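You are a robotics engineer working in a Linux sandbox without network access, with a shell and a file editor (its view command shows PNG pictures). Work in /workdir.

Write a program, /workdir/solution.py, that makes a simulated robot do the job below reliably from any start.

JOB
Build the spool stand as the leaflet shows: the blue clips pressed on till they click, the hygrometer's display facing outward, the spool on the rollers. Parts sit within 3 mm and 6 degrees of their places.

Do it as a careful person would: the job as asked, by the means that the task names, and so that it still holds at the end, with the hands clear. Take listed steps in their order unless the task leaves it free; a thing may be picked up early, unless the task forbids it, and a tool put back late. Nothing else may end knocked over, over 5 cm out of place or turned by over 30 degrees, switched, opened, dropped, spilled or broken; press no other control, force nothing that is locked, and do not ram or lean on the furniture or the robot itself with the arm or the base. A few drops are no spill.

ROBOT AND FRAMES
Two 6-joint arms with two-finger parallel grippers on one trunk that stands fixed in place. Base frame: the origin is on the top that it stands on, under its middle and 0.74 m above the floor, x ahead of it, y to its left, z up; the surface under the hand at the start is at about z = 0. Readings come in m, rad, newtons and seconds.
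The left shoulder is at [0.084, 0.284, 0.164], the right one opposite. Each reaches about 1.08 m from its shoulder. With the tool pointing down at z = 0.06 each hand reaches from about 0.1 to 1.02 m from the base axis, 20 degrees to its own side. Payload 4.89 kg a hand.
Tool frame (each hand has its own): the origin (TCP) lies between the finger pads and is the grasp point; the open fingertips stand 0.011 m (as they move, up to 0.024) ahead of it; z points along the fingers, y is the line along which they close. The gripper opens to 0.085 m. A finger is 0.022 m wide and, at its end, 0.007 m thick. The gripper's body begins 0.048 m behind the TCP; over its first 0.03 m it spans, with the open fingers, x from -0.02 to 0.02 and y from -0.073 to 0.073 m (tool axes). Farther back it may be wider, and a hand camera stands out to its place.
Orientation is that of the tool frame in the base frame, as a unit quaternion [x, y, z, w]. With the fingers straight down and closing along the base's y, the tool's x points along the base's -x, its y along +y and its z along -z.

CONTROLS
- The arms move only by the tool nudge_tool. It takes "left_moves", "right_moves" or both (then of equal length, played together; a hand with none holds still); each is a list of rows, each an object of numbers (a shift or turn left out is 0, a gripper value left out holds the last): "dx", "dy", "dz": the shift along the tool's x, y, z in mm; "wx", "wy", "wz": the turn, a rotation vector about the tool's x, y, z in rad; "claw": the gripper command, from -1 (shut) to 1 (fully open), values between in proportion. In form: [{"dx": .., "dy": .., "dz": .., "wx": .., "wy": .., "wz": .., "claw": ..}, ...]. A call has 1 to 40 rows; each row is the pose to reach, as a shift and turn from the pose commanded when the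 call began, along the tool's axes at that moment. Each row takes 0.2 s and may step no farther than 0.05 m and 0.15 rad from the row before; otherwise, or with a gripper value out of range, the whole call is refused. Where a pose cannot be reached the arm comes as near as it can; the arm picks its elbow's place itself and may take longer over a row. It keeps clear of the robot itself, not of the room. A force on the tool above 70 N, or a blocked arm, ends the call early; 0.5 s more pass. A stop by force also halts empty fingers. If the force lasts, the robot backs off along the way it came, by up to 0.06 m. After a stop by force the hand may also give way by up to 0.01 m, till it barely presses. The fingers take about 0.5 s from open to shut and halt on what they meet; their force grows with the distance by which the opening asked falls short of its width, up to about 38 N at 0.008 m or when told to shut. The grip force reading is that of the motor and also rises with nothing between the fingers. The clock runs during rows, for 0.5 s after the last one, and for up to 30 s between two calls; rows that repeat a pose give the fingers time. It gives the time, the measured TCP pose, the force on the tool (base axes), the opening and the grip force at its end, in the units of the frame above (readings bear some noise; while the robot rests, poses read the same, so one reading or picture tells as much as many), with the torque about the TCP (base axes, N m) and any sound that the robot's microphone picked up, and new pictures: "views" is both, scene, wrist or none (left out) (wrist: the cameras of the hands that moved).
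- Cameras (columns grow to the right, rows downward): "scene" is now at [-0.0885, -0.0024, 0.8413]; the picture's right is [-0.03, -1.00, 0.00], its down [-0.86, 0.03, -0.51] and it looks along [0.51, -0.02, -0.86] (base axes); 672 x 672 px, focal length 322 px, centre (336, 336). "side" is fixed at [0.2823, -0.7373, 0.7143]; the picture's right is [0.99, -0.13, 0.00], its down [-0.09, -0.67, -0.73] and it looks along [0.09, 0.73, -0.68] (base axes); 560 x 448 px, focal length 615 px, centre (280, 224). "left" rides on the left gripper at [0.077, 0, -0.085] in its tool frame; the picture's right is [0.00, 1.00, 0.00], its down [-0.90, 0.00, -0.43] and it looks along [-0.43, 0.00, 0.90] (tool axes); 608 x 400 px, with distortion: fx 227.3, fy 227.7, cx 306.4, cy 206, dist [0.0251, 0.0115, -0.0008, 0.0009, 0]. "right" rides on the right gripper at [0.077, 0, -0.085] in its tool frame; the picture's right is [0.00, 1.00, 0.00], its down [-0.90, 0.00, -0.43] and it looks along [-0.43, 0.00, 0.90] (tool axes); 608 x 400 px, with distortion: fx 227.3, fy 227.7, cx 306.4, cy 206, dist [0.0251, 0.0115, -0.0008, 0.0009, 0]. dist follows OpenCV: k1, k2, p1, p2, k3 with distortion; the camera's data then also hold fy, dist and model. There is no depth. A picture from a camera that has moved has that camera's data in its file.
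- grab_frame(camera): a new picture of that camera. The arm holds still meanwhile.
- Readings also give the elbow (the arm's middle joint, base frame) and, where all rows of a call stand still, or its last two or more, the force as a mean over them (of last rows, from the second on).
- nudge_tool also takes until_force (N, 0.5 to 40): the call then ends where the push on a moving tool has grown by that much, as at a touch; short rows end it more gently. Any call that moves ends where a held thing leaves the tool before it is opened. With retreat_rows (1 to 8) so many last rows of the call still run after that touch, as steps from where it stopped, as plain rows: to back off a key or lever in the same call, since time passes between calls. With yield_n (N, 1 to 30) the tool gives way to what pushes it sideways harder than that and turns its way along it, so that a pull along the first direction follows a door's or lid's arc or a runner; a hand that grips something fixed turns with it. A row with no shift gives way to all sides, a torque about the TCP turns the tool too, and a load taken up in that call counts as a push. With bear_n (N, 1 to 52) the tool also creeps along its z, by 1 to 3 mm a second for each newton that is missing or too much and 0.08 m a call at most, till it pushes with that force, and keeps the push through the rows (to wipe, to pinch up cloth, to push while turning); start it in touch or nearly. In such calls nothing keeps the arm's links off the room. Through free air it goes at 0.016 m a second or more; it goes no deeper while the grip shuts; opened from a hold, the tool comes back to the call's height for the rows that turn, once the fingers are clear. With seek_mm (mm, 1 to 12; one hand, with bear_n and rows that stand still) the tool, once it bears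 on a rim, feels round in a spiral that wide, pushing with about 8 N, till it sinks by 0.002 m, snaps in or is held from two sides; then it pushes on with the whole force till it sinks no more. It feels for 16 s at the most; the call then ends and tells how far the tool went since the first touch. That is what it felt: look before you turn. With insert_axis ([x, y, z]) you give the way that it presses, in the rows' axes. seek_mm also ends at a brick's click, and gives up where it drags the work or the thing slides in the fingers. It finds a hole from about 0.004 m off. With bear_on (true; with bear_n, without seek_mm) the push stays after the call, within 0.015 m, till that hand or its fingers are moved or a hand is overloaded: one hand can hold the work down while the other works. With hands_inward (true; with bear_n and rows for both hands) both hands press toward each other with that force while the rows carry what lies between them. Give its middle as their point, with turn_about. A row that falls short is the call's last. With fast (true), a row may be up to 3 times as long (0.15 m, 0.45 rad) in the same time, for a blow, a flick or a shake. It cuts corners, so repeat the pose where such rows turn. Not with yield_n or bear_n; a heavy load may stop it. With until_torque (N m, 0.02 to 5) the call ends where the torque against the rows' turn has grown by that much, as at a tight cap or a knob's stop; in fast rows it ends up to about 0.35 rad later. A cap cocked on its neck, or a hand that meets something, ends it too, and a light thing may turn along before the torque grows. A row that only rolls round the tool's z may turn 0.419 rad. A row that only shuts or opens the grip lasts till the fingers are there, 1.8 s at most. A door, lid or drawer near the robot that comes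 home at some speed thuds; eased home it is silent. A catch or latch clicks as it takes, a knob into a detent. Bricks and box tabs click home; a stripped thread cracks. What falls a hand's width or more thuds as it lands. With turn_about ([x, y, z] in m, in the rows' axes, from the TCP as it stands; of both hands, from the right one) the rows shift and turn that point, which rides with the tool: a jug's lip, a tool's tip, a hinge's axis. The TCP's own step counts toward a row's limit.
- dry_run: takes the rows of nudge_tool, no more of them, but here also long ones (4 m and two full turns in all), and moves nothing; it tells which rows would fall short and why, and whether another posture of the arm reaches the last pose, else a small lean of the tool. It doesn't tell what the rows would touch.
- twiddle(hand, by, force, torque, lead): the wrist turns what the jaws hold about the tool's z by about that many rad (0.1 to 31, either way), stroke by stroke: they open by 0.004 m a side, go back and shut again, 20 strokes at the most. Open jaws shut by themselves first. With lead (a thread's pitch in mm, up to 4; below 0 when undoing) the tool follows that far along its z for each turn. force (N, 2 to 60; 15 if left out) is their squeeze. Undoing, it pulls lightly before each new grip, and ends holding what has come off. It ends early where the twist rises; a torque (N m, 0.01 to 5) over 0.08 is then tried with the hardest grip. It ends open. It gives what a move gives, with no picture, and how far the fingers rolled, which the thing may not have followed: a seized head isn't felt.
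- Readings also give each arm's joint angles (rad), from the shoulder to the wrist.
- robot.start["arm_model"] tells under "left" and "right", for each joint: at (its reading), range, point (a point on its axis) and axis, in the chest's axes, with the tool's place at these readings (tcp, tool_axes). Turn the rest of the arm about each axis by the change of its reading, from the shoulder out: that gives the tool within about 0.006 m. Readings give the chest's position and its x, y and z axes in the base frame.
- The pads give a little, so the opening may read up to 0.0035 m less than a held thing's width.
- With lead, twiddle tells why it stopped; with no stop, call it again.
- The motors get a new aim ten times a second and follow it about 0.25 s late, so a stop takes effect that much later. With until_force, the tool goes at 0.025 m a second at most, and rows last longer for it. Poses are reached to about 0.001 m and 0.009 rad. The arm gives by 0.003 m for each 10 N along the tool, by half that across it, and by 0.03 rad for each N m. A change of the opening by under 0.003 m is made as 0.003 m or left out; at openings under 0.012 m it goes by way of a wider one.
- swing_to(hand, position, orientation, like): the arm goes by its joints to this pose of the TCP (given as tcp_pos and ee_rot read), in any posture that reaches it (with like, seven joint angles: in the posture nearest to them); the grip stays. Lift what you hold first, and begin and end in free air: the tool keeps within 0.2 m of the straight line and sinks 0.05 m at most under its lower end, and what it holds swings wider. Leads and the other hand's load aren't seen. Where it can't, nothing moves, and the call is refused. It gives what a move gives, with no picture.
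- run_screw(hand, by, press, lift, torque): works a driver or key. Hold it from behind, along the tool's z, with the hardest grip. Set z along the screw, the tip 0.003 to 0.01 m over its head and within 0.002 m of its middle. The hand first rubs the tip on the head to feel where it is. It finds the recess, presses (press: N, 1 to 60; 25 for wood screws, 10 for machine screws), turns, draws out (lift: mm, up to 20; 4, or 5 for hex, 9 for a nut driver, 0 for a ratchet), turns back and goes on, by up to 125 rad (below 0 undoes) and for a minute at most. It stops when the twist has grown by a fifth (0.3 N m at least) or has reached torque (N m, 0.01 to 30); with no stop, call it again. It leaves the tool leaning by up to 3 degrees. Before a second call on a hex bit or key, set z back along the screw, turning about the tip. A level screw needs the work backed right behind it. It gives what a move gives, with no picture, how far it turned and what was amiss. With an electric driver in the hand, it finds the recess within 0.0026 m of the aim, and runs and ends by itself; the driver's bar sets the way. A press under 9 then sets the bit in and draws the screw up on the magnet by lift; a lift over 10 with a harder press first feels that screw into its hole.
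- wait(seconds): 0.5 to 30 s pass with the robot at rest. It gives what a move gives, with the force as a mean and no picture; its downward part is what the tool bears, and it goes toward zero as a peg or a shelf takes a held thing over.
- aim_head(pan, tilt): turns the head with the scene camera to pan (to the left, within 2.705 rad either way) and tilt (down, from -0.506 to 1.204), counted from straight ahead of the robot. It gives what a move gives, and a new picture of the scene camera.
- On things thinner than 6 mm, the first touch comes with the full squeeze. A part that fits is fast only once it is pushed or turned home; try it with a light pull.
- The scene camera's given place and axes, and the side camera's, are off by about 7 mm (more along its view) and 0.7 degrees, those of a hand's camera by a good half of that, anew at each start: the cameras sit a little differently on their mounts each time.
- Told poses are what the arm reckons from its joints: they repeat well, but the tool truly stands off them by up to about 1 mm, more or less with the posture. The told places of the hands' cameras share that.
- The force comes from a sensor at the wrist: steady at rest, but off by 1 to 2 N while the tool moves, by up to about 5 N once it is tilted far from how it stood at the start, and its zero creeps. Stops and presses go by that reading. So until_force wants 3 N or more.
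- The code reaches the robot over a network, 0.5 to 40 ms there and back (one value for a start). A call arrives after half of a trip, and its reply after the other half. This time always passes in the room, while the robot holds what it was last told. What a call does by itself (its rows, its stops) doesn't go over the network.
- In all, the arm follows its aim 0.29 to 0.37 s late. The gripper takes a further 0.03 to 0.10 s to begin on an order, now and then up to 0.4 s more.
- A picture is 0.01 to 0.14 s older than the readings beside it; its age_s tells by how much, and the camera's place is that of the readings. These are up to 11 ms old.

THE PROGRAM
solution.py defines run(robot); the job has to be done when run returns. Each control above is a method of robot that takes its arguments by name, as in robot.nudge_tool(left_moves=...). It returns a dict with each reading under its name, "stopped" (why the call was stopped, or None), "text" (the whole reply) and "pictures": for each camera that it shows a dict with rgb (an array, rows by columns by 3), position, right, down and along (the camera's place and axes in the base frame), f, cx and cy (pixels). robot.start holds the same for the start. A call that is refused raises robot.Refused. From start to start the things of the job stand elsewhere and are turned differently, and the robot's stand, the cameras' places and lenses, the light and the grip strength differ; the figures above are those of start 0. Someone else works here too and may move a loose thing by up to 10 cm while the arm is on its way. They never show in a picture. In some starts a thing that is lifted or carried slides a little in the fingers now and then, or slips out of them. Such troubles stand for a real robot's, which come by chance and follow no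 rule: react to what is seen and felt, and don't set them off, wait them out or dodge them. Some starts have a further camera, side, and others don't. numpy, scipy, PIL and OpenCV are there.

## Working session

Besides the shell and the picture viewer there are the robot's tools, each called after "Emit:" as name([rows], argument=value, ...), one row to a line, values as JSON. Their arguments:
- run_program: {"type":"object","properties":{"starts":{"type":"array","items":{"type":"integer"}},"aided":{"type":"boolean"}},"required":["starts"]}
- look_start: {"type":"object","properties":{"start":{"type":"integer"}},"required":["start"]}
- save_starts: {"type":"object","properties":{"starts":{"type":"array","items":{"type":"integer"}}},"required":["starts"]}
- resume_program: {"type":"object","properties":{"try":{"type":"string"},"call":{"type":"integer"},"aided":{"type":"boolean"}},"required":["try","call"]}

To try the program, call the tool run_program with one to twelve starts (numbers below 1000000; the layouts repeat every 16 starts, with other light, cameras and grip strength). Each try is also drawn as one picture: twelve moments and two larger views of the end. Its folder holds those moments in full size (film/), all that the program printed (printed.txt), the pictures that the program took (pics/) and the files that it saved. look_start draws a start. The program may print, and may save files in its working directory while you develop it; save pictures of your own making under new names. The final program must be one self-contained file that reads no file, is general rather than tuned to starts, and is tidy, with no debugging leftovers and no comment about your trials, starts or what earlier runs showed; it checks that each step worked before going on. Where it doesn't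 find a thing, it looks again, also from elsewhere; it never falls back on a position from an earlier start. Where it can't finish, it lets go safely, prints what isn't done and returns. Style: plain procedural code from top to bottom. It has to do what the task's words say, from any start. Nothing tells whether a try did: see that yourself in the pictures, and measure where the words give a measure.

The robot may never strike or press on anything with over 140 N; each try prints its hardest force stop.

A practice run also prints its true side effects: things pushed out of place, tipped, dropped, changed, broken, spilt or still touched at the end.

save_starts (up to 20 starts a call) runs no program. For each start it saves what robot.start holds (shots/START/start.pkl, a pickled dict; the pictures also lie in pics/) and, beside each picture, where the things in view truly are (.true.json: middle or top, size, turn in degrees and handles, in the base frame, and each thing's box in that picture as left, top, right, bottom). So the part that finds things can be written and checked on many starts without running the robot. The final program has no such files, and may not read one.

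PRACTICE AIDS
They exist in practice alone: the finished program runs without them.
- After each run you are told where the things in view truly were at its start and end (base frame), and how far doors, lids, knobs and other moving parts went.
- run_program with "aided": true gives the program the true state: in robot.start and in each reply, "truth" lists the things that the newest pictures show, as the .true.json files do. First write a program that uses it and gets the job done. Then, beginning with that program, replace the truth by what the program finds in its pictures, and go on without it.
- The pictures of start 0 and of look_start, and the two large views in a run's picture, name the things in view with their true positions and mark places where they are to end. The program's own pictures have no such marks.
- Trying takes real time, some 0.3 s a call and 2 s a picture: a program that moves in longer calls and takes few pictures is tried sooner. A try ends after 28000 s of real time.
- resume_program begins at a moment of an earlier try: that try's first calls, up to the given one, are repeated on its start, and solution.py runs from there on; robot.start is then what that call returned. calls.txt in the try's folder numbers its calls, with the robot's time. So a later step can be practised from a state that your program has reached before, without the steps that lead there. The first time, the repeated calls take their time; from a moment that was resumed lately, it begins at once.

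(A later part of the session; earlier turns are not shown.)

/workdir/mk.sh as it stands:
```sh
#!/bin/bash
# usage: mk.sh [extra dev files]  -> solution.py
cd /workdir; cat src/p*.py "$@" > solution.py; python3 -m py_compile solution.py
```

```bash
cd /workdir && ./mk.sh && python3 dev/lint.py; wc solution.py; sed -n 1,420p solution.py
```

```text
unused def run
undefined set()
dups []
1764 lines; longest 135 over140 0
[]
 1764 11832 87870 solution.py
"""Builds the spool stand of the leaflet: frames, rollers, clips, pod, hygrometer, eye, spool.

Lengths are in mm. A pose is a 4 x 4 matrix in the robot's base frame. Each part's own frame
has z up and x along the stand base, as the part sits in the finished stand.
"""
import itertools

import cv2
import numpy as np
from scipy.spatial.transform import Rotation

HANDS = ("left", "right")
SIDE = {"left": 1, "right": -1}
OTHER = {"left": "right", "right": "left"}
POOR_FIT, GOOD_FIT, SURE_FIT = 0.25, 0.5, 0.7
MOST_ROUNDS, MOST_TROUBLES_IN_A_ROW = 45, 10
X, Y, Z = np.eye(3)
STATE = {}
THINGS = []


class Trouble(Exception):
    """A step cannot go on as planned."""


def require(condition, problem):
    if not condition:
        raise Trouble(problem)


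# ---------------------------------------------------------------- poses

def pose(place=(0, 0, 0), turn=(0, 0, 0)):
    T = np.eye(4)
    T[:3, :3] = cv2.Rodrigues(np.array(turn, float))[0]
    T[:3, 3] = place
    return T


def spin(axis, degrees):
    return pose(turn=np.radians(degrees) * np.asarray(axis))


def spin_about(point, axis, degrees):
    return pose(point) @ spin(axis, degrees) @ pose(-np.asarray(point))


DOWN = spin(Y, 180)


def from_axes(place, y, z):
    T = pose(place)
    T[:3, :3] = np.column_stack([np.cross(y, z), y, z])
    return T


def inv(T):
    back = np.eye(4)
    back[:3, :3] = T[:3, :3].T
    back[:3, 3] = -T[:3, :3].T @ T[:3, 3]
    return back


def apply(T, points):
    return np.asarray(points) @ T[:3, :3].T + T[:3, 3]


def rotvec(T):
    return Rotation.from_matrix(T[:3, :3]).as_rotvec()


def raised(T, height):
    return pose(Z * height) @ T


def unit(v):
    return v / (np.linalg.norm(v, axis=-1, keepdims=True) + 1e-12)


def aligned(T, axis, direction, pivot=(0, 0, 0)):
    """Turns T about a point of its own, by the shortest way, till an axis of its own has this direction."""
    now, point = T[:3, :3] @ axis, apply(T, pivot)
    return pose(point, unit(np.cross(now, direction)) * np.arccos(np.clip(now @ direction, -1, 1))) @ pose(-point) @ T


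def between(A, B, share):
    step = inv(A) @ B
    return A @ pose(step[:3, 3] * share, rotvec(step) * share)


def distance(A, B):
    return np.linalg.norm(A[:3, 3] - B[:3, 3])


def angle(A, B):
    return np.degrees(np.linalg.norm(rotvec(inv(A) @ B)))


# ---------------------------------------------------------------- shapes

def prism(outline, y0, y1):
    """A convex piece: an outline in x and z, drawn out from y0 to y1."""
    ring = np.insert(np.array(outline, float), 1, 0, axis=1)
    sides = unit(np.cross(np.roll(ring, -1, axis=0) - ring, Y))
    sides *= np.sign(sides[0] @ (ring[0] - ring.mean(0)))
    planes = np.vstack([np.column_stack([sides, -np.sum(sides * ring, 1)]), [0, -1, 0, y0], [0, 1, 0, -y1]])
    corners = np.vstack([ring + y0 * Y, ring + y1 * Y])
    return {"corners": corners, "planes": planes, "low": corners.min(0), "high": corners.max(0)}


def block(length, width, z0, z1, x=0, y=0):
    x0, x1 = x - length / 2, x + length / 2
    return prism([(x0, z0), (x1, z0), (x1, z1), (x0, z1)], y - width / 2, y + width / 2)


def arc(radius, count, z=0, sweep=360):
    turns = np.radians(np.linspace(0, sweep, count, endpoint=sweep < 360))
    return list(zip(radius * np.cos(turns), z + radius * np.sin(turns)))


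def depth_in(piece, points):
    """The points' signed distances from each face of a piece; all are negative inside it."""
    return points @ piece["planes"][:, :3].T + piece["planes"][:, 3]


def within(pieces, points):
    return np.any([depth_in(piece, points).max(1) < 0 for piece in pieces], axis=0)


def edge_samples(a, b, first, second, step):
    """Rows of point, direction and the normals of the two faces that meet in the edge from a to b."""
    count = max(1, int(np.linalg.norm(b - a) / step))
    return [[a + (b - a) * (i + 0.5) / count, unit(b - a), first, second] for i in range(count)]


def outer_edges(pieces, step):
    rows = []
    for piece in pieces:
        near, far = np.split(piece["corners"], 2)
        sides = piece["planes"][:-2, :3]
        for i in range(len(near)):
            rows += edge_samples(near[i - 1], near[i], sides[i - 1], -Y, step)
            rows += edge_samples(far[i - 1], far[i], sides[i - 1], Y, step)
            rows += edge_samples(near[i], far[i], sides[i - 1], sides[i], step)
    rows = np.array(rows)
    point, _, first, second = rows.transpose(1, 0, 2)
    seam = within(pieces, point + 0.2 * first - 0.05 * second) | within(pieces, point + 0.2 * second - 0.05 * first)
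    return rows[~seam]


def face_samples(pieces, low, high):
    """Rows of point and normal, spread over the outer faces."""
    points = np.random.default_rng(0).uniform(low, high, (500, 3))
    rows = []
    for piece in pieces:
        depth = depth_in(piece, points)
        normal = piece["planes"][depth.argmax(1), :3]
        spots = points - normal * depth.max(1)[:, None]
        rows.append(np.stack([spots, normal], 1)[(depth.max(1) < 0) & ~within(pieces, spots + 0.2 * normal)])
    return np.vstack(rows)


def shape(pieces, colour=None, grain=2.5, panels=(), ups=(Z,), grips=(), **more):
    """Describes a kind of thing.

    grain is the step in which it is searched for. A panel (middle and two half sides) is a patch that stands
    out from its face: a lighter or darker shade, or a display. ups are its axes that may point up at rest.
    A grip is a closing axis, the width across it, the point that the pads should cover and a cost.
    """
    corners = np.vstack([piece["corners"] for piece in pieces])
    low, high = corners.min(0), corners.max(0)
    edges, faces, patches = [outer_edges(pieces, grain * 0.7)], face_samples(pieces, low, high), []
    for middle, u, v in np.array(panels, float):
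        normal = unit(np.cross(u, v))
        loop = [middle + u + v, middle - u + v, middle - u - v, middle + u - v]
        edges += [edge_samples(loop[i - 1], loop[i], normal, normal, 2) for i in range(4) if more.get("sharp")]
        patches += [[middle + a * u + b * v, normal] for a in np.linspace(-0.85, 0.85, 7) for b in np.linspace(-0.85, 0.85, 7)]
        if more.get("display"):
            faces = faces[np.any(abs(faces[:, 0] - middle) > abs(u + v) + 0.5, axis=1)]
    return dict(pieces=pieces, colour=colour, grain=grain, ups=ups, grips=grips, corners=corners, low=low, high=high,
                middle=(low + high) / 2, radius=np.linalg.norm(high - low) / 2, edges=np.vstack(edges),
                faces=faces, patches=np.array(patches), **more)


def frame_pieces():
    lobes = ([(58, 38.5), (58, 49), (53, 54), (47.2, 54), (47.2, 38.5)],
             [(47.2, 38.5), (47.2, 48), (44.2, 44.7), (44.2, 38.5)],
             [(32.8, 38.5), (32.8, 48), (35.8, 44.7), (35.8, 38.5)],
             [(16, 38.5), (27, 54), (32.8, 54), (32.8, 38.5)])
    return [block(116, 8, 0, 38.5)] + [prism([(s * x, z) for x, z in lobe], -4, 4) for lobe in lobes for s in (1, -1)]


def turned_pieces(count, *steps):
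    """Discs along y, given as radius, start and end, with their mirror images."""
    spans = {(radius, *sorted((s * a, s * b))) for radius, a, b in steps for s in (1, -1)}
    return [prism(arc(radius, count), a, b) for radius, a, b in sorted(spans)]


POCKETS = [(0, 34, 116.5, 8.5), (0, -34, 116.5, 8.5), (-96, 0, 28.5, 52.5), (91, -30, 48.5, 14.5), (96, 24, 12.5, 20.5)]
ALL_UPS = (Z, Y, X, -Z, -Y, -X)
KINDS = {
    "leaflet": shape([prism([(-96, 0), (96, 0), (39, 265)], -210, 210)], "white", 9, flat=True),
    "board": shape([block(204, 232, 0, 18)]),
    "eye rest": shape([block(50, 50, 0, 14)]),
    "spool rest": shape([block(112, 72, 0, 20)]),
    "base": shape([block(240.6, 96.6, 0, 15.4)], "grey", 5, flat=True, sharp=True, shade=-1,
                  panels=[((x, y, 15.4), (a / 2, 0, 0), (0, b / 2, 0)) for x, y, a, b in POCKETS],
                  hollows=[block(a, b, 6, 99, x, y) for x, y, a, b in POCKETS]),
    "frame": shape(frame_pieces(), "orange", ups=ALL_UPS, stands=6,
                   grips=[(Y, 8, (0, 0, 27), 0), (Z, 38.5, (0, 0, 19.25), 20), (Z, 54, (40, 0, 27), 26), (Z, 54, (-40, 0, 27), 26)]),
    "roller": shape(turned_pieces(24, (10.25, -25, 25), (12, 25, 29), (3.6, 29, 37.4)), "white", round=True, stands=14,
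                    grips=[(X, 20.5, (0, 0, 0), 0)]),
    "clip": shape([block(21.8, 11.5, 0, 11.8), block(13.8, 7, -6.6, 0)], "blue", 1.5, ups=(Y, Z, X, -Z, -Y, -X),
                  grips=[(X, 22, (0, 0, 6), 0), (Y, 11.5, (0, 0, 6), 3), (Z, 18.5, (0, 0, 2.6), 8)]),
    "pod": shape([block(28, 52, 0, 44)], "green", 3, ups=ALL_UPS, shade=1,
                 panels=[((s * 14, 0, 26.5), (0, s * 22, 0), (0, 0, 13.5)) for s in (1, -1)]
                 + [((0, s * 26, 26.5), (-s * 9.5, 0, 0), (0, 0, 13.5)) for s in (1, -1)],
                 grips=[(X, 28, (0, 0, 28), 0), (Y, 52, (0, 0, 28), 3), (Z, 44, (0, 0, 22), 3)]),
    "hygrometer": shape([block(48, 14, 0, 38)], "black", ups=ALL_UPS, sharp=True, display=True,
                        panels=[((0, -7, 23.7), (19.6, 0, 0), (0, 0, 10.3))],
                        grips=[(Y, 14, (0, 0, 26), 0), (X, 48, (0, 0, 26), 3), (Z, 38, (0, 0, 19), 3)]),
    "eye": shape([prism([(-10, 0), (10, 0)] + arc(10, 11, 58, 180), -6, 6)], "yellow", ups=(Z, Y, X, -Y, -X), stands=6,
                 grips=[(X, 20, (0, 0, 44), 0), (Y, 12, (0, 0, 44), 6)]),
    "spool": shape(turned_pieces(40, (58, -19, 19), (70, 19, 22)), "spool", 6, round=True, stands=14,
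                   grips=[(Y, 44, (0, 0, 38), 0)]),
}

# The leaflet's steps: a kind of part, its place on the base, and how far above that place it meets the rim if it misses.
STEPS = ([("frame", pose((0, y, 6)), 10) for y in (34, -34)]
         + [("roller", pose((x, 0, 48)), 22) for x in (40, -40)]
         + [("clip", pose((x, y, 60)), 6.6) for y in (34, -34) for x in (40, -40)]
         + [("pod", pose((-96, 0, 6)), 10), ("hygrometer", pose((91, -30, 6)), 10),
            ("eye", pose((96, 24, 6)) @ spin(Z, 90), 10), ("spool", pose((0, 0, 116.8)), 28)])


def middle_of(kind, T):
    return apply(T, KINDS[kind]["middle"])


def floor_of(kind, T):
    return apply(T, KINDS[kind]["corners"])[:, 2].min()


def up_of(T):
    return max(ALL_UPS, key=lambda axis: T[2, :3] @ axis)


def resting(kind, up, yaw, spot, floor=0):
    T = spin(Z, yaw) @ (DOWN if up[2] < 0 else aligned(np.eye(4), up, Z))
    return pose((*(spot[:2] - middle_of(kind, T)[:2]), floor - floor_of(kind, T))) @ T


def twins(kind, T):
    """The poses in which the part is the same as at T."""
    return [T] if kind == "hygrometer" else [T, T @ spin(Z, 180)]


def top_up(kind, T):
    """Rolls a round part's frame about its axis till its z is highest."""
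    return T @ pose(turn=np.arctan2(T[2, 0], T[2, 2]) * Y) if KINDS[kind].get("round") else T


def add_thing(kind, T=None):
    THINGS.append({"kind": kind, "pose": T, "seat": None, "tried": [], "fell": False})
    return THINGS[-1]


def things(kind):
    return [thing for thing in THINGS if thing["kind"] == kind]


def others(*skip):
    """The things whose places are known, but for those given."""
    return [thing for thing in THINGS if thing["pose"] is not None and not any(thing is one for one in skip)]


def loads():
    return [STATE["load", hand]["part"] for hand in HANDS if STATE["load", hand]]


def riders(thing):
    """The parts that are seated on a thing."""
    return [part for part in THINGS if thing["kind"] == "base" and part["seat"] is not None]


def set_pose(thing, T):
    thing["pose"] = T
    for part in riders(thing):
        part["pose"] = None if T is None else T @ part["seat"]


# ---------------------------------------------------------------- arms

UPPER_ARM, FOREARM, SHOULDER_OFFSET, WRIST_OFFSET, WRIST_LINK, TOOL_LENGTH = 425, 392, 138, 134, 100, 242
CAMERA_PLACE = np.array([77.0, 0.0, -85.0])
CAMERA_AXIS = unit(np.array([-0.43, 0.0, 0.903]))


def read_arms(start):
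    """Takes each arm's foot and joint ranges from the start's arm model."""
    for hand in HANDS:
        model = start["arm_model"][hand]
        foot = np.array(start["chest position"]) + np.array(model["point"][0]) @ np.array(start["chest axes"])
        STATE["foot", hand] = 1000 * foot
        STATE["range", hand] = np.delete(np.array(model["range"]), 2, axis=0)
        STATE["range", hand][2, 0], STATE["range", hand][4] = 0.2, (0.22, np.pi - 0.22)  # No straight elbow or wrist.
        STATE["mount", hand], STATE["offset", hand] = np.eye(4), np.zeros(3)
        STATE["load", hand], STATE["trail", hand] = None, []
    note(start)
    for hand in HANDS:
        STATE["aim", hand] = STATE["tool", hand]


def note(reply):
    """Keeps the readings of a reply."""
    STATE["clicked"] = STATE.get("clicked") or "snap" in str(reply.get("heard"))
    for hand in HANDS:
        place = 1000 * np.array(reply[hand + "_tcp_pos"]) + STATE["offset", hand]
        STATE["tool", hand] = pose(place, Rotation.from_quat(reply[hand + "_ee_rot"]).as_rotvec())
        STATE["gap", hand] = 1000 * reply[hand + "_finger_gap"]
        STATE["force", hand] = np.array(reply[hand + "_force"])
        STATE["joints", hand] = np.delete(reply[hand + "_joint angles"], 2)
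        if STATE["load", hand]:
            STATE["load", hand]["part"]["pose"] = STATE["tool", hand] @ STATE["load", hand]["held"]


def leeway(hand, q):
    """How far the joints are from the ends of their ranges."""
    return np.minimum(q - STATE["range", hand][:, 0], STATE["range", hand][:, 1] - q).min()


def joints_for(hand, T):
    """The six joint angles that put the tool at T with the elbow up, or None."""
    s = SIDE[hand]
    wrist = T[:3, 3] - TOOL_LENGTH * T[:3, 2] - STATE["foot", hand]
    radius = np.hypot(wrist[0], wrist[1])
    if radius < WRIST_OFFSET + 15:
        return None
    heading = np.arctan2(wrist[1], wrist[0]) + s * np.arcsin(WRIST_OFFSET / radius)
    R = pose(turn=-heading * Z)[:3, :3] @ T[:3, :3]
    roll = np.arccos(np.clip(-s * R[1, 2], -1, 1))
    pitch = np.arctan2(-R[0, 2], -R[2, 2])
    ahead = np.sqrt(radius ** 2 - WRIST_OFFSET ** 2) - WRIST_LINK * np.cos(pitch)
    up = wrist[2] + WRIST_LINK * np.sin(pitch)
    bend = (ahead ** 2 + up ** 2 - UPPER_ARM ** 2 - FOREARM ** 2) / (2 * UPPER_ARM * FOREARM)
    if abs(bend) > 1:
        return None
    elbow = np.arccos(bend)
    shoulder = np.arctan2(ahead, up) - np.arctan2(FOREARM * np.sin(elbow), UPPER_ARM + FOREARM * np.cos(elbow))
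    tool_x = (pose(turn=pitch * Y) @ pose(turn=s * roll * X))[:3, :3].T @ R[:, 0]
    q = np.array([-s * heading, shoulder, elbow, shoulder + elbow - pitch, roll, np.arctan2(tool_x[2], -tool_x[0])])
    return q if leeway(hand, q) > 0 else None


def links(hand, q):
    """The frames of shoulder, upper arm, forearm, wrist and tool at joint angles q."""
    s = SIDE[hand]
    shoulder = pose(STATE["foot", hand], -s * q[0] * Z)
    upper = shoulder @ pose(turn=q[1] * Y)
    fore = upper @ pose(UPPER_ARM * Z, q[2] * Y)
    wrist = fore @ pose(FOREARM * Z, -q[3] * Y)
    flange = wrist @ pose((WRIST_LINK, -s * WRIST_OFFSET, 0), s * q[4] * X) @ pose(turn=q[5] * Y)
    return shoulder, upper, fore, wrist, flange @ from_axes(-s * TOOL_LENGTH * Y, -s * Z, -s * Y)


def tool_at(hand, q):
    return links(hand, q)[-1]


def beads(a, b, radius):
    """Spheres (x, y, z, radius) that fill the capsule from a to b."""
    a, b = np.array(a, float), np.array(b, float)
    share = np.linspace(0, 1, 2 + int(np.linalg.norm(b - a) / (0.6 * radius)))[:, None]
    return np.column_stack([a + share * (b - a), np.full(len(share), radius)])


def moved(T, spheres):
    return np.column_stack([apply(T, spheres[:, :3]), spheres[:, 3]])


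def link_spheres(s):
    side = -s * Y
    return (np.vstack([beads(-164 * Z, -90 * Z, 72), beads(-90 * Z, 10 * Z, 62), beads(0 * Z, 155 * side, 62)]),
            np.vstack([beads(SHOULDER_OFFSET * side, SHOULDER_OFFSET * side + UPPER_ARM * Z, 54),
                       beads(UPPER_ARM * Z, 150 * side + UPPER_ARM * Z, 62)]),
            np.vstack([beads(7 * side, 7 * side + FOREARM * Z, 44), beads(FOREARM * Z - 15 * side, FOREARM * Z + 90 * side, 42)]),
            beads(WRIST_OFFSET * side - 30 * X, WRIST_OFFSET * side + 70 * X, 42),
            beads(-(TOOL_LENGTH + 25) * Z, -150 * Z, 42))


LINK_SPHERES = {hand: link_spheres(SIDE[hand]) for hand in HANDS}
HAND_SPHERES = np.vstack([beads(-150 * Z, -105 * Z, 40), beads((-18, -25, -82), (-18, 25, -82), 18),
                          beads((18, -25, -82), (18, 25, -82), 18), beads((0, -20, -69), (0, 20, -69), 21),
                          beads((82, -6, -95), (82, 6, -95), 27), beads((40, 0, -125), (75, 0, -110), 22),
                          beads((-30, -14, -98), (-30, 14, -98), 24), beads((-28, -14, -122), (-28, 14, -122), 26)])
POLE = np.vstack([beads((-25, 0, 0), (-25, 0, 30), 55), beads((-25, 0, 60), (-190, 0, 850), 25)])


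def tip_depth(gap):
    """How far the fingertips stand ahead of the TCP at this opening."""
    return np.sqrt(57 ** 2 - (gap / 2 - 5.3) ** 2) - 32.3


def finger_spheres(gap):
    key = "fingers", round(gap)
    if key not in STATE:
        tip, half = tip_depth(gap), gap / 2
        pad = list(itertools.product(np.linspace(-10.7, 10.7, 7), (0.3, 3.5, 6.7), (-0.3, -3, -6, -10, -15, -21, -28, -37), [0.3]))
        one = np.vstack([pad, beads((0, 7, -11), (0, 9, -36), 5), beads((-6, 12, -44), (6, 12, -44), 9),
                         beads((-11, 28, -48), (11, 28, -48), 9)]) + [0, half, tip, 0]
        for x in (-10, 10):
            one = np.vstack([one, beads((x, half + 28, tip - 50), (x, 55, -80), 10), beads((x, half + 11, tip - 48), (x, 16, -75), 9)])
        STATE[key] = np.vstack([one, one * [1, -1, 1, 1]])
    return STATE[key]


def arm_spheres(hand, q):
    """One array of spheres for each link, from the foot to the gripper's body and camera."""
    frames = links(hand, q)
    return [moved(T, spheres) for T, spheres in zip(frames, LINK_SPHERES[hand])] + [moved(frames[-1], HAND_SPHERES)]
```

View /workdir/runs/046_start72/film.png

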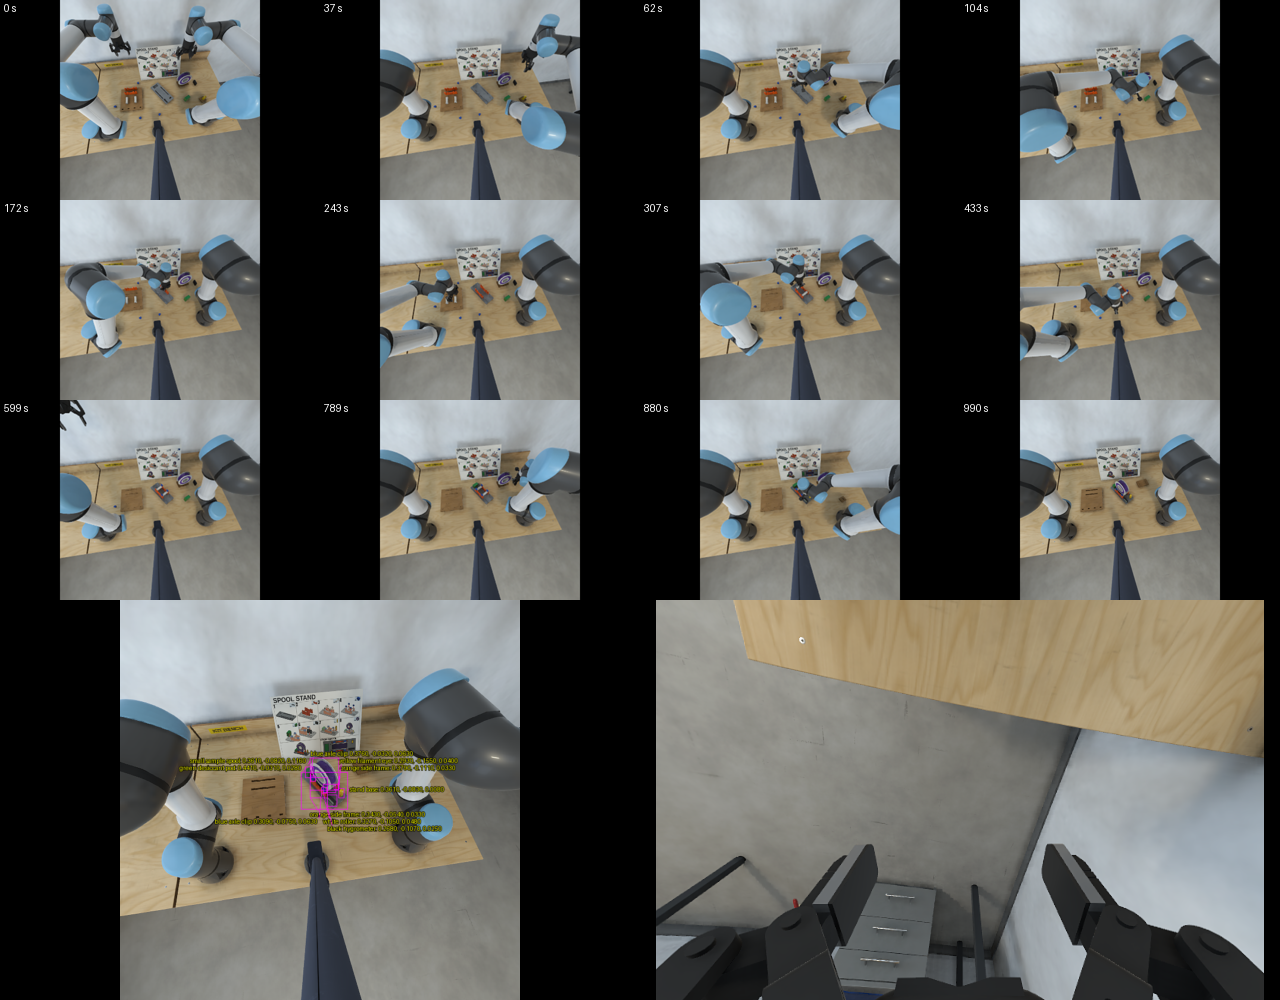

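```bash
cd /workdir && sed -n 420,900p solution.py
```

```text
    return [moved(T, spheres) for T, spheres in zip(frames, LINK_SPHERES[hand])] + [moved(frames[-1], HAND_SPHERES)]


def sphere_gap(a, b):
    square = (a[:, :3] ** 2).sum(1)[:, None] + (b[:, :3] ** 2).sum(1) - 2 * a[:, :3] @ b[:, :3].T
    return (np.sqrt(np.maximum(square, 0)) - a[:, 3:] - b[:, 3]).min()


# ---------------------------------------------------------------- room to move

FAR, WALL, OPEN = 40, 740, 85
WIDE_BERTH, NARROW_BERTH = (12, 10, 12), (7, 10, 3)


def box_gap(box, points):
    """The points' distances from a box, below 0 inside it."""
    out = np.maximum(box["low"] - points, points - box["high"])
    return np.linalg.norm(np.maximum(out, 0), axis=1) + np.minimum(out.max(1), 0)


def gap_to(kind, T, spheres):
    """The least distance from the spheres to a thing at T, FAR at the most."""
    local = (spheres[:, :3] - T[:3, 3]) @ T[:3, :3]
    near = box_gap(KINDS[kind], local) - spheres[:, 3] < FAR
    if not near.any():
        return FAR
    local, radii = local[near], spheres[near, 3]
    gaps = np.min([np.maximum(depth_in(piece, local).max(1), box_gap(piece, local)) for piece in KINDS[kind]["pieces"]], axis=0)
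    gaps = np.max([gaps] + [-depth_in(hollow, local).max(1) for hollow in KINDS[kind].get("hollows", ())], axis=0)
    return min(FAR, (gaps - radii).min())


def room(hand, T, fingers, idle, obstacles):
    """With the tool at T: the gaps to the things, to the table and to the robot itself, all below 0 if out of reach.

    fingers are spheres in the tool's frame, and idle are the joint angles of the other arm.
    A joint near the end of its range counts as a narrow gap to the robot.
    """
    q = joints_for(hand, T)
    if q is None:
        return np.full(3, -99.0)
    shoulder, upper, fore, wrist, flange, body = arm_spheres(hand, q)
    fingers = moved(T, fingers)
    end = np.vstack([flange, body, fingers[fingers[:, 3] > 8], fingers[::24]])
    key = "idle", hand, *np.round(idle, 2)
    if key not in STATE:
        spread = finger_spheres(OPEN)
        STATE[key] = np.vstack([POLE, *arm_spheres(OTHER[hand], idle), moved(tool_at(OTHER[hand], idle), spread[spread[:, 3] > 4])])
    robot = min(sphere_gap(np.vstack([wrist, end]), np.vstack([shoulder, upper])), sphere_gap(body, fore),
                sphere_gap(np.vstack([upper, fore, wrist, end]), STATE[key]))
    joints = np.interp(leeway(hand, q), (0, 0.08, 0.18), (0, 2, FAR))
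    spheres = np.vstack([np.vstack([upper, fore, wrist, flange]) + [0, 0, 0, 10], body + [0, 0, 0, 4], fingers])
    near = min([WALL - (spheres[:, 0] + spheres[:, 3]).max(), FAR] + [gap_to(one["kind"], one["pose"], spheres) for one in obstacles])
    return np.array([near, (spheres[:, 2] - spheres[:, 3]).min(), min(robot - 26, joints)])


def skin_spheres(kind):
    points = np.vstack([KINDS[kind]["edges"][::4, 0], KINDS[kind]["faces"][::3, 0]])
    return np.column_stack([points, np.ones(len(points))])


def grip_spheres(gap, kind, held):
    """Spheres in the tool's frame for the fingers and the part that they hold."""
    return np.vstack([finger_spheres(gap), moved(held, skin_spheres(kind))])


def as_things_are(hand, gap):
    """The last three arguments of room for the hand with what it holds, the other arm being where it is."""
    load = STATE["load", hand]
    spheres = grip_spheres(STATE["gap", hand], load["part"]["kind"], load["held"]) if load else finger_spheres(gap)
    return spheres, STATE["joints", OTHER[hand]], others(load and load["part"])


def room_now(hand, T, gap=OPEN):
    return room(hand, T, *as_things_are(hand, gap))


# ---------------------------------------------------------------- moving

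def rows_for(hand, poses, gap=None):
    """The poses as shifts and turns from the commanded pose; the turns run on past a half turn."""
    rows, last = [], np.zeros(3)
    for T in poses:
        step = inv(STATE["aim", hand]) @ T
        turn = rotvec(step)
        last = min((turn, turn - 2 * np.pi * unit(turn)), key=lambda choice: np.linalg.norm(choice - last))
        rows.append(dict(zip(("dx", "dy", "dz", "wx", "wy", "wz"), map(float, [*step[:3, 3], *last]))))
        if gap is not None:
            rows[-1]["claw"] = float(np.clip(2 * gap / OPEN - 1, -1, 1))
    return {hand + "_moves": rows}


def send(hand, poses, gap=None, pressing=False, **options):
    """One call that moves a hand through the poses. It keeps track of the commanded pose and of the load."""
    try:
        reply = STATE["robot"].nudge_tool(**rows_for(hand, poses, gap), **options)
    except STATE["robot"].Refused as refusal:
        raise Trouble(f"a move was refused: {refusal}")
    note(reply)
    tool, load = STATE["tool", hand], STATE["load", hand]
    aim = min(poses, key=lambda T: distance(T, tool) + angle(T, tool)) if reply["stopped"] else poses[-1]
    lead = inv(tool) @ aim
    near_tool = tool @ pose(lead[:3, 3].clip(-0.55, 0.55), rotvec(lead).clip(-0.005, 0.005))
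    STATE["aim", hand] = aim if pressing and not reply["stopped"] else near_tool
    if load and STATE["gap", hand] < load["width"] - 5:
        STATE["load", hand], load["part"]["fell"] = None, True
        lose(load["part"])
        raise Trouble(f"the {load['part']['kind']} left the fingers")
    return reply


def lose(thing):
    thing["last"], thing["seat"] = middle_of(thing["kind"], thing["pose"]), None
    set_pose(thing, None)


def straight(A, B, step=35):
    count = int(np.ceil(max(distance(A, B) / step, angle(A, B) / 7)))
    return [between(A, B, (i + 1) / count) for i in range(count)]


def sweep(hand, A, B):
    """The poses on the way from A to B by the joints, or None."""
    a, b = joints_for(hand, A), joints_for(hand, B)
    if a is None or b is None:
        return None
    rough = [tool_at(hand, q) for q in np.linspace(a, b, 9)]
    count = int(np.ceil(8 * max(max(distance(*pair) / 35, angle(*pair) / 7) for pair in zip(rough, rough[1:]))))
    return [tool_at(hand, q) for q in np.linspace(a, b, count + 1)[1:]]


def follow(hand, poses, gap=None, **options):
    """Moves through the poses and comes to rest. Tells whether the hand got through unhindered."""
    poses = poses + [poses[-1] if poses else STATE["aim", hand]] * 2
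    while poses:
        count = len(list(itertools.takewhile(lambda T: angle(STATE["aim", hand], T) < 100, poses[:40])))
        if send(hand, poses[:count], gap, **options)["stopped"] or distance(STATE["tool", hand], poses[count - 1]) > 8:
            return False
        poses = poses[count:]
    return True


def slide(hand, T, step=12, gap=None, **options):
    return follow(hand, straight(STATE["aim", hand], T, step), gap, **options)


def set_gap(hand, gap):
    send(hand, [STATE["aim", hand]] * 3, gap)


def reachable(hand, poses):
    """Asks the robot whether its arm can pass through the poses."""
    fewer = poses[::-1 - len(poses) // 40][::-1]
    try:
        return not poses or "fall short" not in STATE["robot"].dry_run(**rows_for(hand, fewer))["text"]
    except STATE["robot"].Refused:
        return False


def round_the_base(poses, laps):
    """Bends a path so that the fingertips run level and beside the base, and come over it only from its nearer long side."""
    base, tip, half = things("base")[0]["pose"], pose(22 * Z), np.array([150, 75, 1])
    ends = [apply(inv(base) @ T, 22 * Z) / half for T in (poses[0], poses[-1])]
    first, last = (complex(x, y if max(abs(x), abs(y)) > 1 else np.copysign(1, y)) for x, y, _ in ends)
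    turn = np.log(last / first)
    curve = first * np.exp(np.linspace(0, turn - 2j * np.pi * laps * np.sign(turn.imag), len(poses)))
    curve /= np.maximum(abs(curve.real), abs(curve.imag)).clip(max=1)
    places = apply(base, half * np.column_stack([curve.real, curve.imag, np.linspace(ends[0][2], ends[1][2], len(poses))]))
    stops = poses[:1] + [pose(place, rotvec(T)) @ inv(tip) for place, T in zip(places, poses)] + poses[-1:]
    return sum((straight(*pair, 40) for pair in zip(stops, stops[1:]) if distance(*pair) + angle(*pair) > 0.1), [])


def ways_to(hand, A, B):
    """Paths from A to B, the best first, each as its rise, its crossing and its descent.

    A clip is not carried over the stand if that can be helped: the fingers could not get it out from under a roller.
    """
    if distance(A, B) < 60 and angle(A, B) < 25:
        yield straight(A, B, 15), [], []
    skirting = any(part["kind"] == "clip" for part in loads()) and things("base")[0]["pose"] is not None
    for laps, height in itertools.product((0, 1), (120, 160, 220)) if skirting else ():
        a, b = (raised(T, max(0, height - T[2, 3])) for T in (A, B))
        crossing = sweep(hand, a, b)
        if crossing:
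            yield straight(A, a, 25), round_the_base([a] + crossing, laps), straight(b, B, 25)
    rng = np.random.default_rng(STATE.get("troubles", 0))
    middles = [[]] + [[pose((rng.uniform(300, 520), SIDE[hand] * rng.uniform(-150, 450), rng.uniform(190, 420)))
                       @ spin(Z, rng.uniform(-120, 120)) @ DOWN] for _ in range(25)]
    for middle in middles:
        for height in (0, 120, 160, 200, 250, 320) if not middle else (0, 160, 260):
            stops = [raised(A, max(0, height - A[2, 3]))] + middle + [raised(B, max(0, height - B[2, 3]))]
            legs = [sweep(hand, *pair) for pair in zip(stops, stops[1:])]
            if None not in legs:
                yield straight(A, stops[0], 25), sum(legs, []), straight(stops[-1], B, 25)


def clear_ways(hand, A, B, berth, *setting):
    """The paths from A to B that keep clear of everything and cross above the small things."""
    need = np.minimum(np.minimum(room(hand, A, *setting), room(hand, B, *setting)) - 1, berth)
    above = np.maximum(need, [need[0], 80 if distance(A, B) > 60 else 0, need[2]])
    for rise, crossing, descent in ways_to(hand, A, B):
        if (all(np.all(room(hand, T, *setting) >= above) for T in crossing[2:-2][::-1])
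                and all(np.all(room(hand, T, *setting) >= need) for T in rise + crossing[:2] + crossing[2:][-2:] + descent)):
            yield rise + crossing + descent


def travel(hand, T, gap=OPEN):
    """Takes the hand to T by a clear path. Tells whether there was one."""
    for berth in (WIDE_BERTH, NARROW_BERTH):
        for way in itertools.islice(clear_ways(hand, STATE["aim", hand], T, berth, *as_things_are(hand, gap)), 8):
            if reachable(hand, way):
                STATE["trail", hand].append(STATE["aim", hand])
                require(follow(hand, way, None if STATE["load", hand] else gap), f"the {hand} hand was held up on its way")
                return True
    return False


def parked(hand, choice=0):
    """Where an idle hand waits: out to the side, or high up ahead."""
    s = SIDE[hand]
    return [pose((250, s * 760, 330)) @ spin(Z, s * 80) @ DOWN, pose((470, s * 330, 640)) @ DOWN][choice]


def idle_joints(hand, choice=0):
    """The other arm's joint angles while it waits for this hand."""
    return joints_for(OTHER[hand], parked(OTHER[hand], choice))


def step_aside(hand, choice=0):
    return distance(STATE["tool", hand], parked(hand, choice)) < 10 or travel(hand, parked(hand, choice))


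def back_out(hand, choice=0):
    """Takes a hand out of a dead end to its waiting place, by way of the places that it came from."""
    return any(travel(hand, earlier) and step_aside(hand, choice) for earlier in STATE["trail", hand][:-7:-1])


def take_turn(hand, choice=0):
    """Gets the other hand out of this one's way. This one steps aside first if it has to."""
    idle = OTHER[hand]
    if not step_aside(idle, choice):
        if not step_aside(hand):
            back_out(hand)
        require(step_aside(idle, choice) or back_out(idle, choice), f"the {idle} hand cannot get out of the way")


# ---------------------------------------------------------------- pictures

def view_of(hand, picture):
    """A hand camera's picture without distortion, with its colours as compared with the wood of the table."""
    lens = np.array([[picture["f"], 0, picture["cx"]], [0, picture["fy"], picture["cy"]], [0, 0, 1]])
    height, width = picture["rgb"].shape[:2]
    across, down = cv2.initUndistortRectifyMap(lens, np.array(picture["dist"], float), None, lens, (width, height), cv2.CV_32FC1)
    rgb = cv2.remap(picture["rgb"].astype(np.float32), across, down, cv2.INTER_CUBIC).clip(0, 255)
    turn = Rotation.from_matrix(np.column_stack([picture["right"], picture["down"], picture["along"]])).as_rotvec()
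    view = {"hand": hand, "told": pose(1000 * np.array(picture["position"]), turn),
            "focal": lens.diagonal()[:2], "centre": lens[:2, 2], "rgb": cv2.GaussianBlur(rgb, (0, 0), 0.5),
            "free": (across > 1) & (down > 1) & (across < width - 2) & (down < height - 2)}
    view["free"] &= ~finger_mask(view)
    arms = arm_spheres(hand, STATE["joints", hand])[:3] + arm_spheres(OTHER[hand], STATE["joints", OTHER[hand]])
    view["robot"] = np.vstack([POLE] + arms)[::2] + [0, 0, 0, 8]
    view["loads"] = [(part, part["pose"]) for part in loads()]
    red, green, blue = np.log(cv2.GaussianBlur(rgb, (0, 0), 0.8) + 4).transpose(2, 0, 1)
    tones = np.dstack([red - green, blue - green, (red + green + blue) / 3])
    if ("wood", hand) not in STATE:
        table = pixels(view, np.mgrid[100:500:8, -500:500:8, 0:1].reshape(3, -1).T)
        STATE["wood", hand] = np.median(sample(tones, table[sample(scene_mask(view), table) > 0.99]), axis=0)
    view["tones"] = tones - STATE["wood", hand].astype(np.float32)
    return view


def camera(view):
    return pose(STATE["offset", view["hand"]]) @ view["told"] @ STATE["mount", view["hand"]]


def pixels(view, points):
    local = apply(inv(camera(view)), points)
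    return local[..., :2] / np.maximum(local[..., 2:], 1) * view["focal"] + view["centre"]


def sample(image, spots):
    """The image's values at these pixels, zero outside it."""
    flat = np.clip(spots.reshape(-1, 2), -9, 9999).astype(np.float32)
    padded = np.pad(flat, ((0, 256 - len(flat) % 256), (0, 0))).reshape(-1, 256, 2)
    values = cv2.remap(np.asarray(image, np.float32), padded, None, cv2.INTER_LINEAR)
    return values.reshape(-1, *image.shape[2:])[:len(flat)].reshape(spots.shape[:-1] + image.shape[2:])


def in_sight(view, spots):
    return sample(view["free"], spots) > 0.99


def outline_mask(view, clouds, grow):
    """The pixels that the convex hulls of these point clouds cover."""
    mask = np.zeros(view["free"].shape, np.uint8)
    for cloud in clouds:
        ahead = apply(inv(camera(view)), cloud)[:, 2]
        if ahead.max() > 20:
            a, b = cloud[ahead > 10, None], cloud[None, ahead <= 10]
            share = (ahead[ahead > 10, None] - 10) / (ahead[ahead > 10, None] - ahead[None, ahead <= 10])
            seen = np.vstack([a[:, 0], (a + share[..., None] * (b - a)).reshape(-1, 3)])
            cv2.fillConvexPoly(mask, cv2.convexHull(pixels(view, seen).round().astype(np.int32)), 1)
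    return cv2.dilate(mask, np.ones((2 * grow + 1,) * 2, np.uint8)) > 0


def thing_mask(view, thing, grow):
    return outline_mask(view, [apply(thing["pose"], piece["corners"]) for piece in KINDS[thing["kind"]]["pieces"]], grow)


def finger_mask(view):
    """The pixels that show the hand's own fingers."""
    hand = view["hand"]
    half, tip = STATE["gap", hand] / 2, tip_depth(STATE["gap", hand])
    boxes = [[((-38, 38), (-45, 45), (-100, -70))], [((-20, 20), (-20, 20), (-100, -50))],
             [((-11, 11), (half, half + 7), (tip - 38, tip))],
             [((-8, 8), (half, half + 11), (tip - 8, tip - 7)), ((-14, 14), (half + 2, half + 33), (tip - 50, tip - 44))],
             [((-20, 20), (half + 1, half + 32), (tip - 56, tip - 46)), ((-20, 20), (6, 72), (-90, -70))]]
    clouds = [np.array([corner for box in group for corner in itertools.product(*box)]) for group in boxes]
    clouds = [apply(STATE["tool", hand], cloud * [1, s, 1]) for cloud in clouds for s in (1, -1)]
    return outline_mask(view, clouds, 2 if ("calibrated", hand) in STATE else 7)


def scene_mask(view):
    """The pixels that show neither the robot nor what it holds."""
    if "scene" not in view:
        ball = unit(np.array([way for way in itertools.product((-1, 0, 1), repeat=3) if any(way)]))
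        clouds = [sphere[:3] + ball * sphere[3] for sphere in view["robot"]]
        clouds += [apply(T, KINDS[part["kind"]]["corners"]) for part, T in view["loads"]]
        view["scene"] = view["free"] & ~outline_mask(view, clouds, 5)
    return view["scene"]


def colour_map(view, colour):
    """How well each pixel has this colour, from 0 to 1."""
    if colour not in view:
        red, blue, light = view["tones"].transpose(2, 0, 1)
        pale = np.minimum(0.3 * blue - 0.45 * red - 0.075, 0.3 - 0.5 * np.hypot(red + 0.15, blue - 0.27))
        margin = {"blue": np.minimum(blue - 0.5, -0.3 - red) * 2,
                  "orange": np.minimum(red - 0.33, 0.1 - blue) * 3,
                  "green": np.minimum(-0.22 - red, -0.5 * red - 0.15 - blue) * 3,
                  "yellow": np.minimum(-0.38 - blue, 0.3 - abs(red)) * 3,
                  "black": np.minimum(-0.62 - light, 2 * pale + 0.2) * 2,
                  "display": np.minimum((light + 0.62) * 4, (-0.04 - red) * 10),
                  "grey": np.minimum(pale * 8, light + 1.2),
                  "white": np.minimum(pale * 8 + np.clip(light, 0, 1), (light + 0.45) * 2),
                  "spool": np.maximum(np.minimum(pale * 8, (light + 0.45) * 2), np.minimum(blue - 0.5, red + 0.15) * 3)}[colour]
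        view[colour] = np.clip(margin + 0.5, 0, 1)
    return view[colour]


def hidden(eye, points, kind, T):
    """Which of the points a thing at T hides from the eye."""
    eye, rays = apply(inv(T), eye), apply(inv(T), points) - apply(inv(T), eye)
    lengths = np.linalg.norm(rays, axis=1)
    to_middle = KINDS[kind]["middle"] - eye
    near = np.flatnonzero(np.linalg.norm(np.cross(rays, to_middle), axis=1) < KINDS[kind]["radius"] * lengths)
    result = np.zeros(len(points), bool)
    for piece in KINDS[kind]["pieces"] if len(near) else ():
        slope = rays[near] @ piece["planes"][:, :3].T + 1e-9
        meets = -(depth_in(piece, eye) + 0.05) / slope
        enters, leaves = np.where(slope < 0, meets, 0).max(1), np.where(slope > 0, meets, 9).min(1)
        result[near] |= (enters < leaves) & (enters < 1 - 0.4 / lengths[near])
    return result


def visible(view, thing, T, points):
    """Which of these points of a thing at T the picture shows."""
    eye = camera(view)[:3, 3]
    rays, centres = points - eye, view["robot"][:, :3] - eye
    along = np.clip(unit(rays) @ centres.T, 0, np.linalg.norm(rays, axis=1)[:, None])
    misses = np.sum(centres ** 2, 1) - 2 * along * (unit(rays) @ centres.T) + along ** 2 > view["robot"][:, 3] ** 2
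    shown = in_sight(view, pixels(view, points)) & misses.all(1)
    solids = [(other, other["pose"]) for other in blockers(thing)] + [(part, T @ part["seat"]) for part in riders(thing)]
    for solid, U in [(thing, T)] + solids + [load for load in view["loads"] if load[0] is not thing]:
        shown[shown] = ~hidden(eye, points[shown], solid["kind"], U)
    return shown


def blockers(thing):
    return [other for other in others(thing, *loads(), *riders(thing)) if other["kind"] != "leaflet"]


def face_pixels(view, thing, T, rows, facing=0.25):
    """The pixels of those of a thing's face samples that the picture shows, and not too much aslant."""
    points, normals = apply(T, rows[:, 0]), rows[:, 1] @ T[:3, :3].T
    points = points[np.sum(unit(camera(view)[:3, 3] - points) * normals, 1) > facing]
    return pixels(view, points[visible(view, thing, T, points)])


# ---------------------------------------------------------------- fitting shapes to pictures

def find_edges(view, thing, T, reach):
    """Looks across each edge of a thing at T for the edge in the picture.

    Gives the edges' points, their normals in the picture, how far off they were found, the weight of
    each find and whether it belongs to the outline. A long reach goes by the thing's colour alone.
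    """
    kind = KINDS[thing["kind"]]
    point, way, first, second = (kind["edges"] @ T[:3, :3].T).transpose(1, 0, 2)
    point = point + T[:3, 3]
    sight = camera(view)[:3, 3] - point
    a, b, bend = np.sum(sight * first, 1) > 0, np.sum(sight * second, 1) > 0, np.sum(first * second, 1)
    outline = (a != b) | (a & (bend > 0.9999))
    use = a != b if reach > 3 else outline | (a & b & (bend < 0.8))
    use[use] = visible(view, thing, T, point[use])
    point, spot = point[use], pixels(view, point[use])
    along = unit(pixels(view, point + 0.1 * way[use]) - spot)
    normal = along[:, ::-1] * [1, -1]
    outward = pixels(view, point + 0.1 * (first + second)[use]) - spot
    normal *= np.where(np.sum(normal * outward, 1) < 0, -1, 1)[:, None]
    offsets = np.arange(-reach - 1, reach + 1.01, 0.25)
    image = 60 * colour_map(view, kind["colour"])[..., None].repeat(3, 2) if reach > 3 else view["rgb"]
    lines = spot[:, None] + offsets[:, None] * normal[:, None]
    profile = np.mean([sample(image, lines + side * along[:, None]) for side in (-1, 0, 1)], axis=0)
    change = profile[:, :-4] - profile[:, 4:]
    slope = np.maximum(change[..., 0], 0) if reach > 3 else np.linalg.norm(change, axis=2)
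    slope *= in_sight(view, lines[:, 2:-2])
    left, here, right, offsets = slope[:, :-2], slope[:, 1:-1], slope[:, 2:], offsets[3:-3]
    peaks = here * ((here >= left) & (here >= right) & (left > 0) & (right > 0))
    best = np.arange(len(point)), np.argmax(peaks * np.exp(-0.5 * (offsets / reach) ** 2), axis=1)
    shift = offsets[best[1]] + 0.125 * np.clip((left - right)[best] / np.minimum((left - 2 * here + right)[best], -1e-6), -1, 1)
    return point, normal, shift, np.clip((peaks[best] - 4) / 14, 0, 1), outline[use]


def edge_equations(view, thing, T, reach, pivot):
    """Each edge's offset in pixels, its weight, and its change with the thing's pose and the hand's calibration."""
    point, normal, shift, weight, _ = find_edges(view, thing, T, reach)
    C = camera(view)
    local = apply(inv(C), point)
    normal = normal * view["focal"]
    pull = np.column_stack([normal, -np.sum(normal * local[:, :2], 1) / local[:, 2]]) / local[:, 2:]
    world = pull @ C[:3, :3].T
    axes = pivot[:3, :3]
    slopes = np.hstack([world @ axes, np.cross(point - pivot[:3, 3], world) @ axes, -pull, -np.cross(local, pull), -world])
    return shift, weight, slopes


def refine(thing, T, views, freedom, reaches=(3, 2, 1.5), axes=np.eye(3), calibrate=False):
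    """Moves T till the thing's edges lie on those of the pictures.

    freedom is how far it may be off along and about the axes, in mm and degrees. With calibrate, the
    mount of the views' camera and the offset of its hand's readings are fitted too.
    """
    spread = np.array([*freedom, *([4, 4, 5, 0.6, 0.6, 0.6, 1.5, 1.5, 0.15] if calibrate else [1e-5] * 9)], float)
    spread[[3, 4, 5, 9, 10, 11]] *= np.pi / 180
    total = np.zeros(15)
    for reach in reaches:
        pivot = pose(middle_of(thing["kind"], T))
        pivot[:3, :3] = axes
        shift, weight, slopes = map(np.concatenate, zip(*[edge_equations(view, thing, T, reach, pivot) for view in views]))
        step, slopes = np.zeros(15), slopes * spread
        for scale in (1, 0.5, 0.3, 0.25, 0.25):
            trust = weight / (1 + ((shift - slopes @ step) / (scale * reach)) ** 2) * (0.3 if reach <= 3 else 0.1)
            step = np.linalg.solve(slopes.T @ (slopes * trust[:, None]) + np.eye(15), slopes.T @ (trust * shift) - total)
        total += step
        step = step * spread
        T = pivot @ pose(step[:3], step[3:6]) @ inv(pivot) @ T
        if calibrate:
            hand = views[0]["hand"]
            STATE["mount", hand] = STATE["mount", hand] @ pose(step[6:9], step[9:12])
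            STATE["offset", hand] = STATE["offset", hand] + step[12:]
    return T


def agreement(thing, T, views, upright=0):
    """How well the pictures bear out a thing at T, from 0 to 1, by its colour and by its outline.

    upright is the extra weight of edges that tell how high in the picture the thing is.
    """
    kind = KINDS[thing["kind"]]
    colours, found, wanted = [], 0, 3
    facing = 0.5 if kind["colour"] == "black" else 0.25  # Seen aslant, black faces mirror their surroundings.
    for view in views:
        colours += list(sample(colour_map(view, kind["colour"]), face_pixels(view, thing, T, kind["faces"], facing)))
        calibrated = ("calibrated", view["hand"]) in STATE
        point, normal, shift, weight, outline = find_edges(view, thing, T, 3 if calibrated else 8)
        slack = np.hypot(1, 0.85 * view["focal"][0] / np.linalg.norm(point - camera(view)[:3, 3], axis=1)) if calibrated else 6
        share = outline * (1 + upright * normal[:, 1] ** 2)
        found, wanted = found + share @ (np.minimum(2 * weight, 1) * np.exp(-(shift / slack) ** 2)), wanted + share.sum()
    return min(1, sum(colours) / (len(colours) + 3) / 0.7) * found / wanted
```

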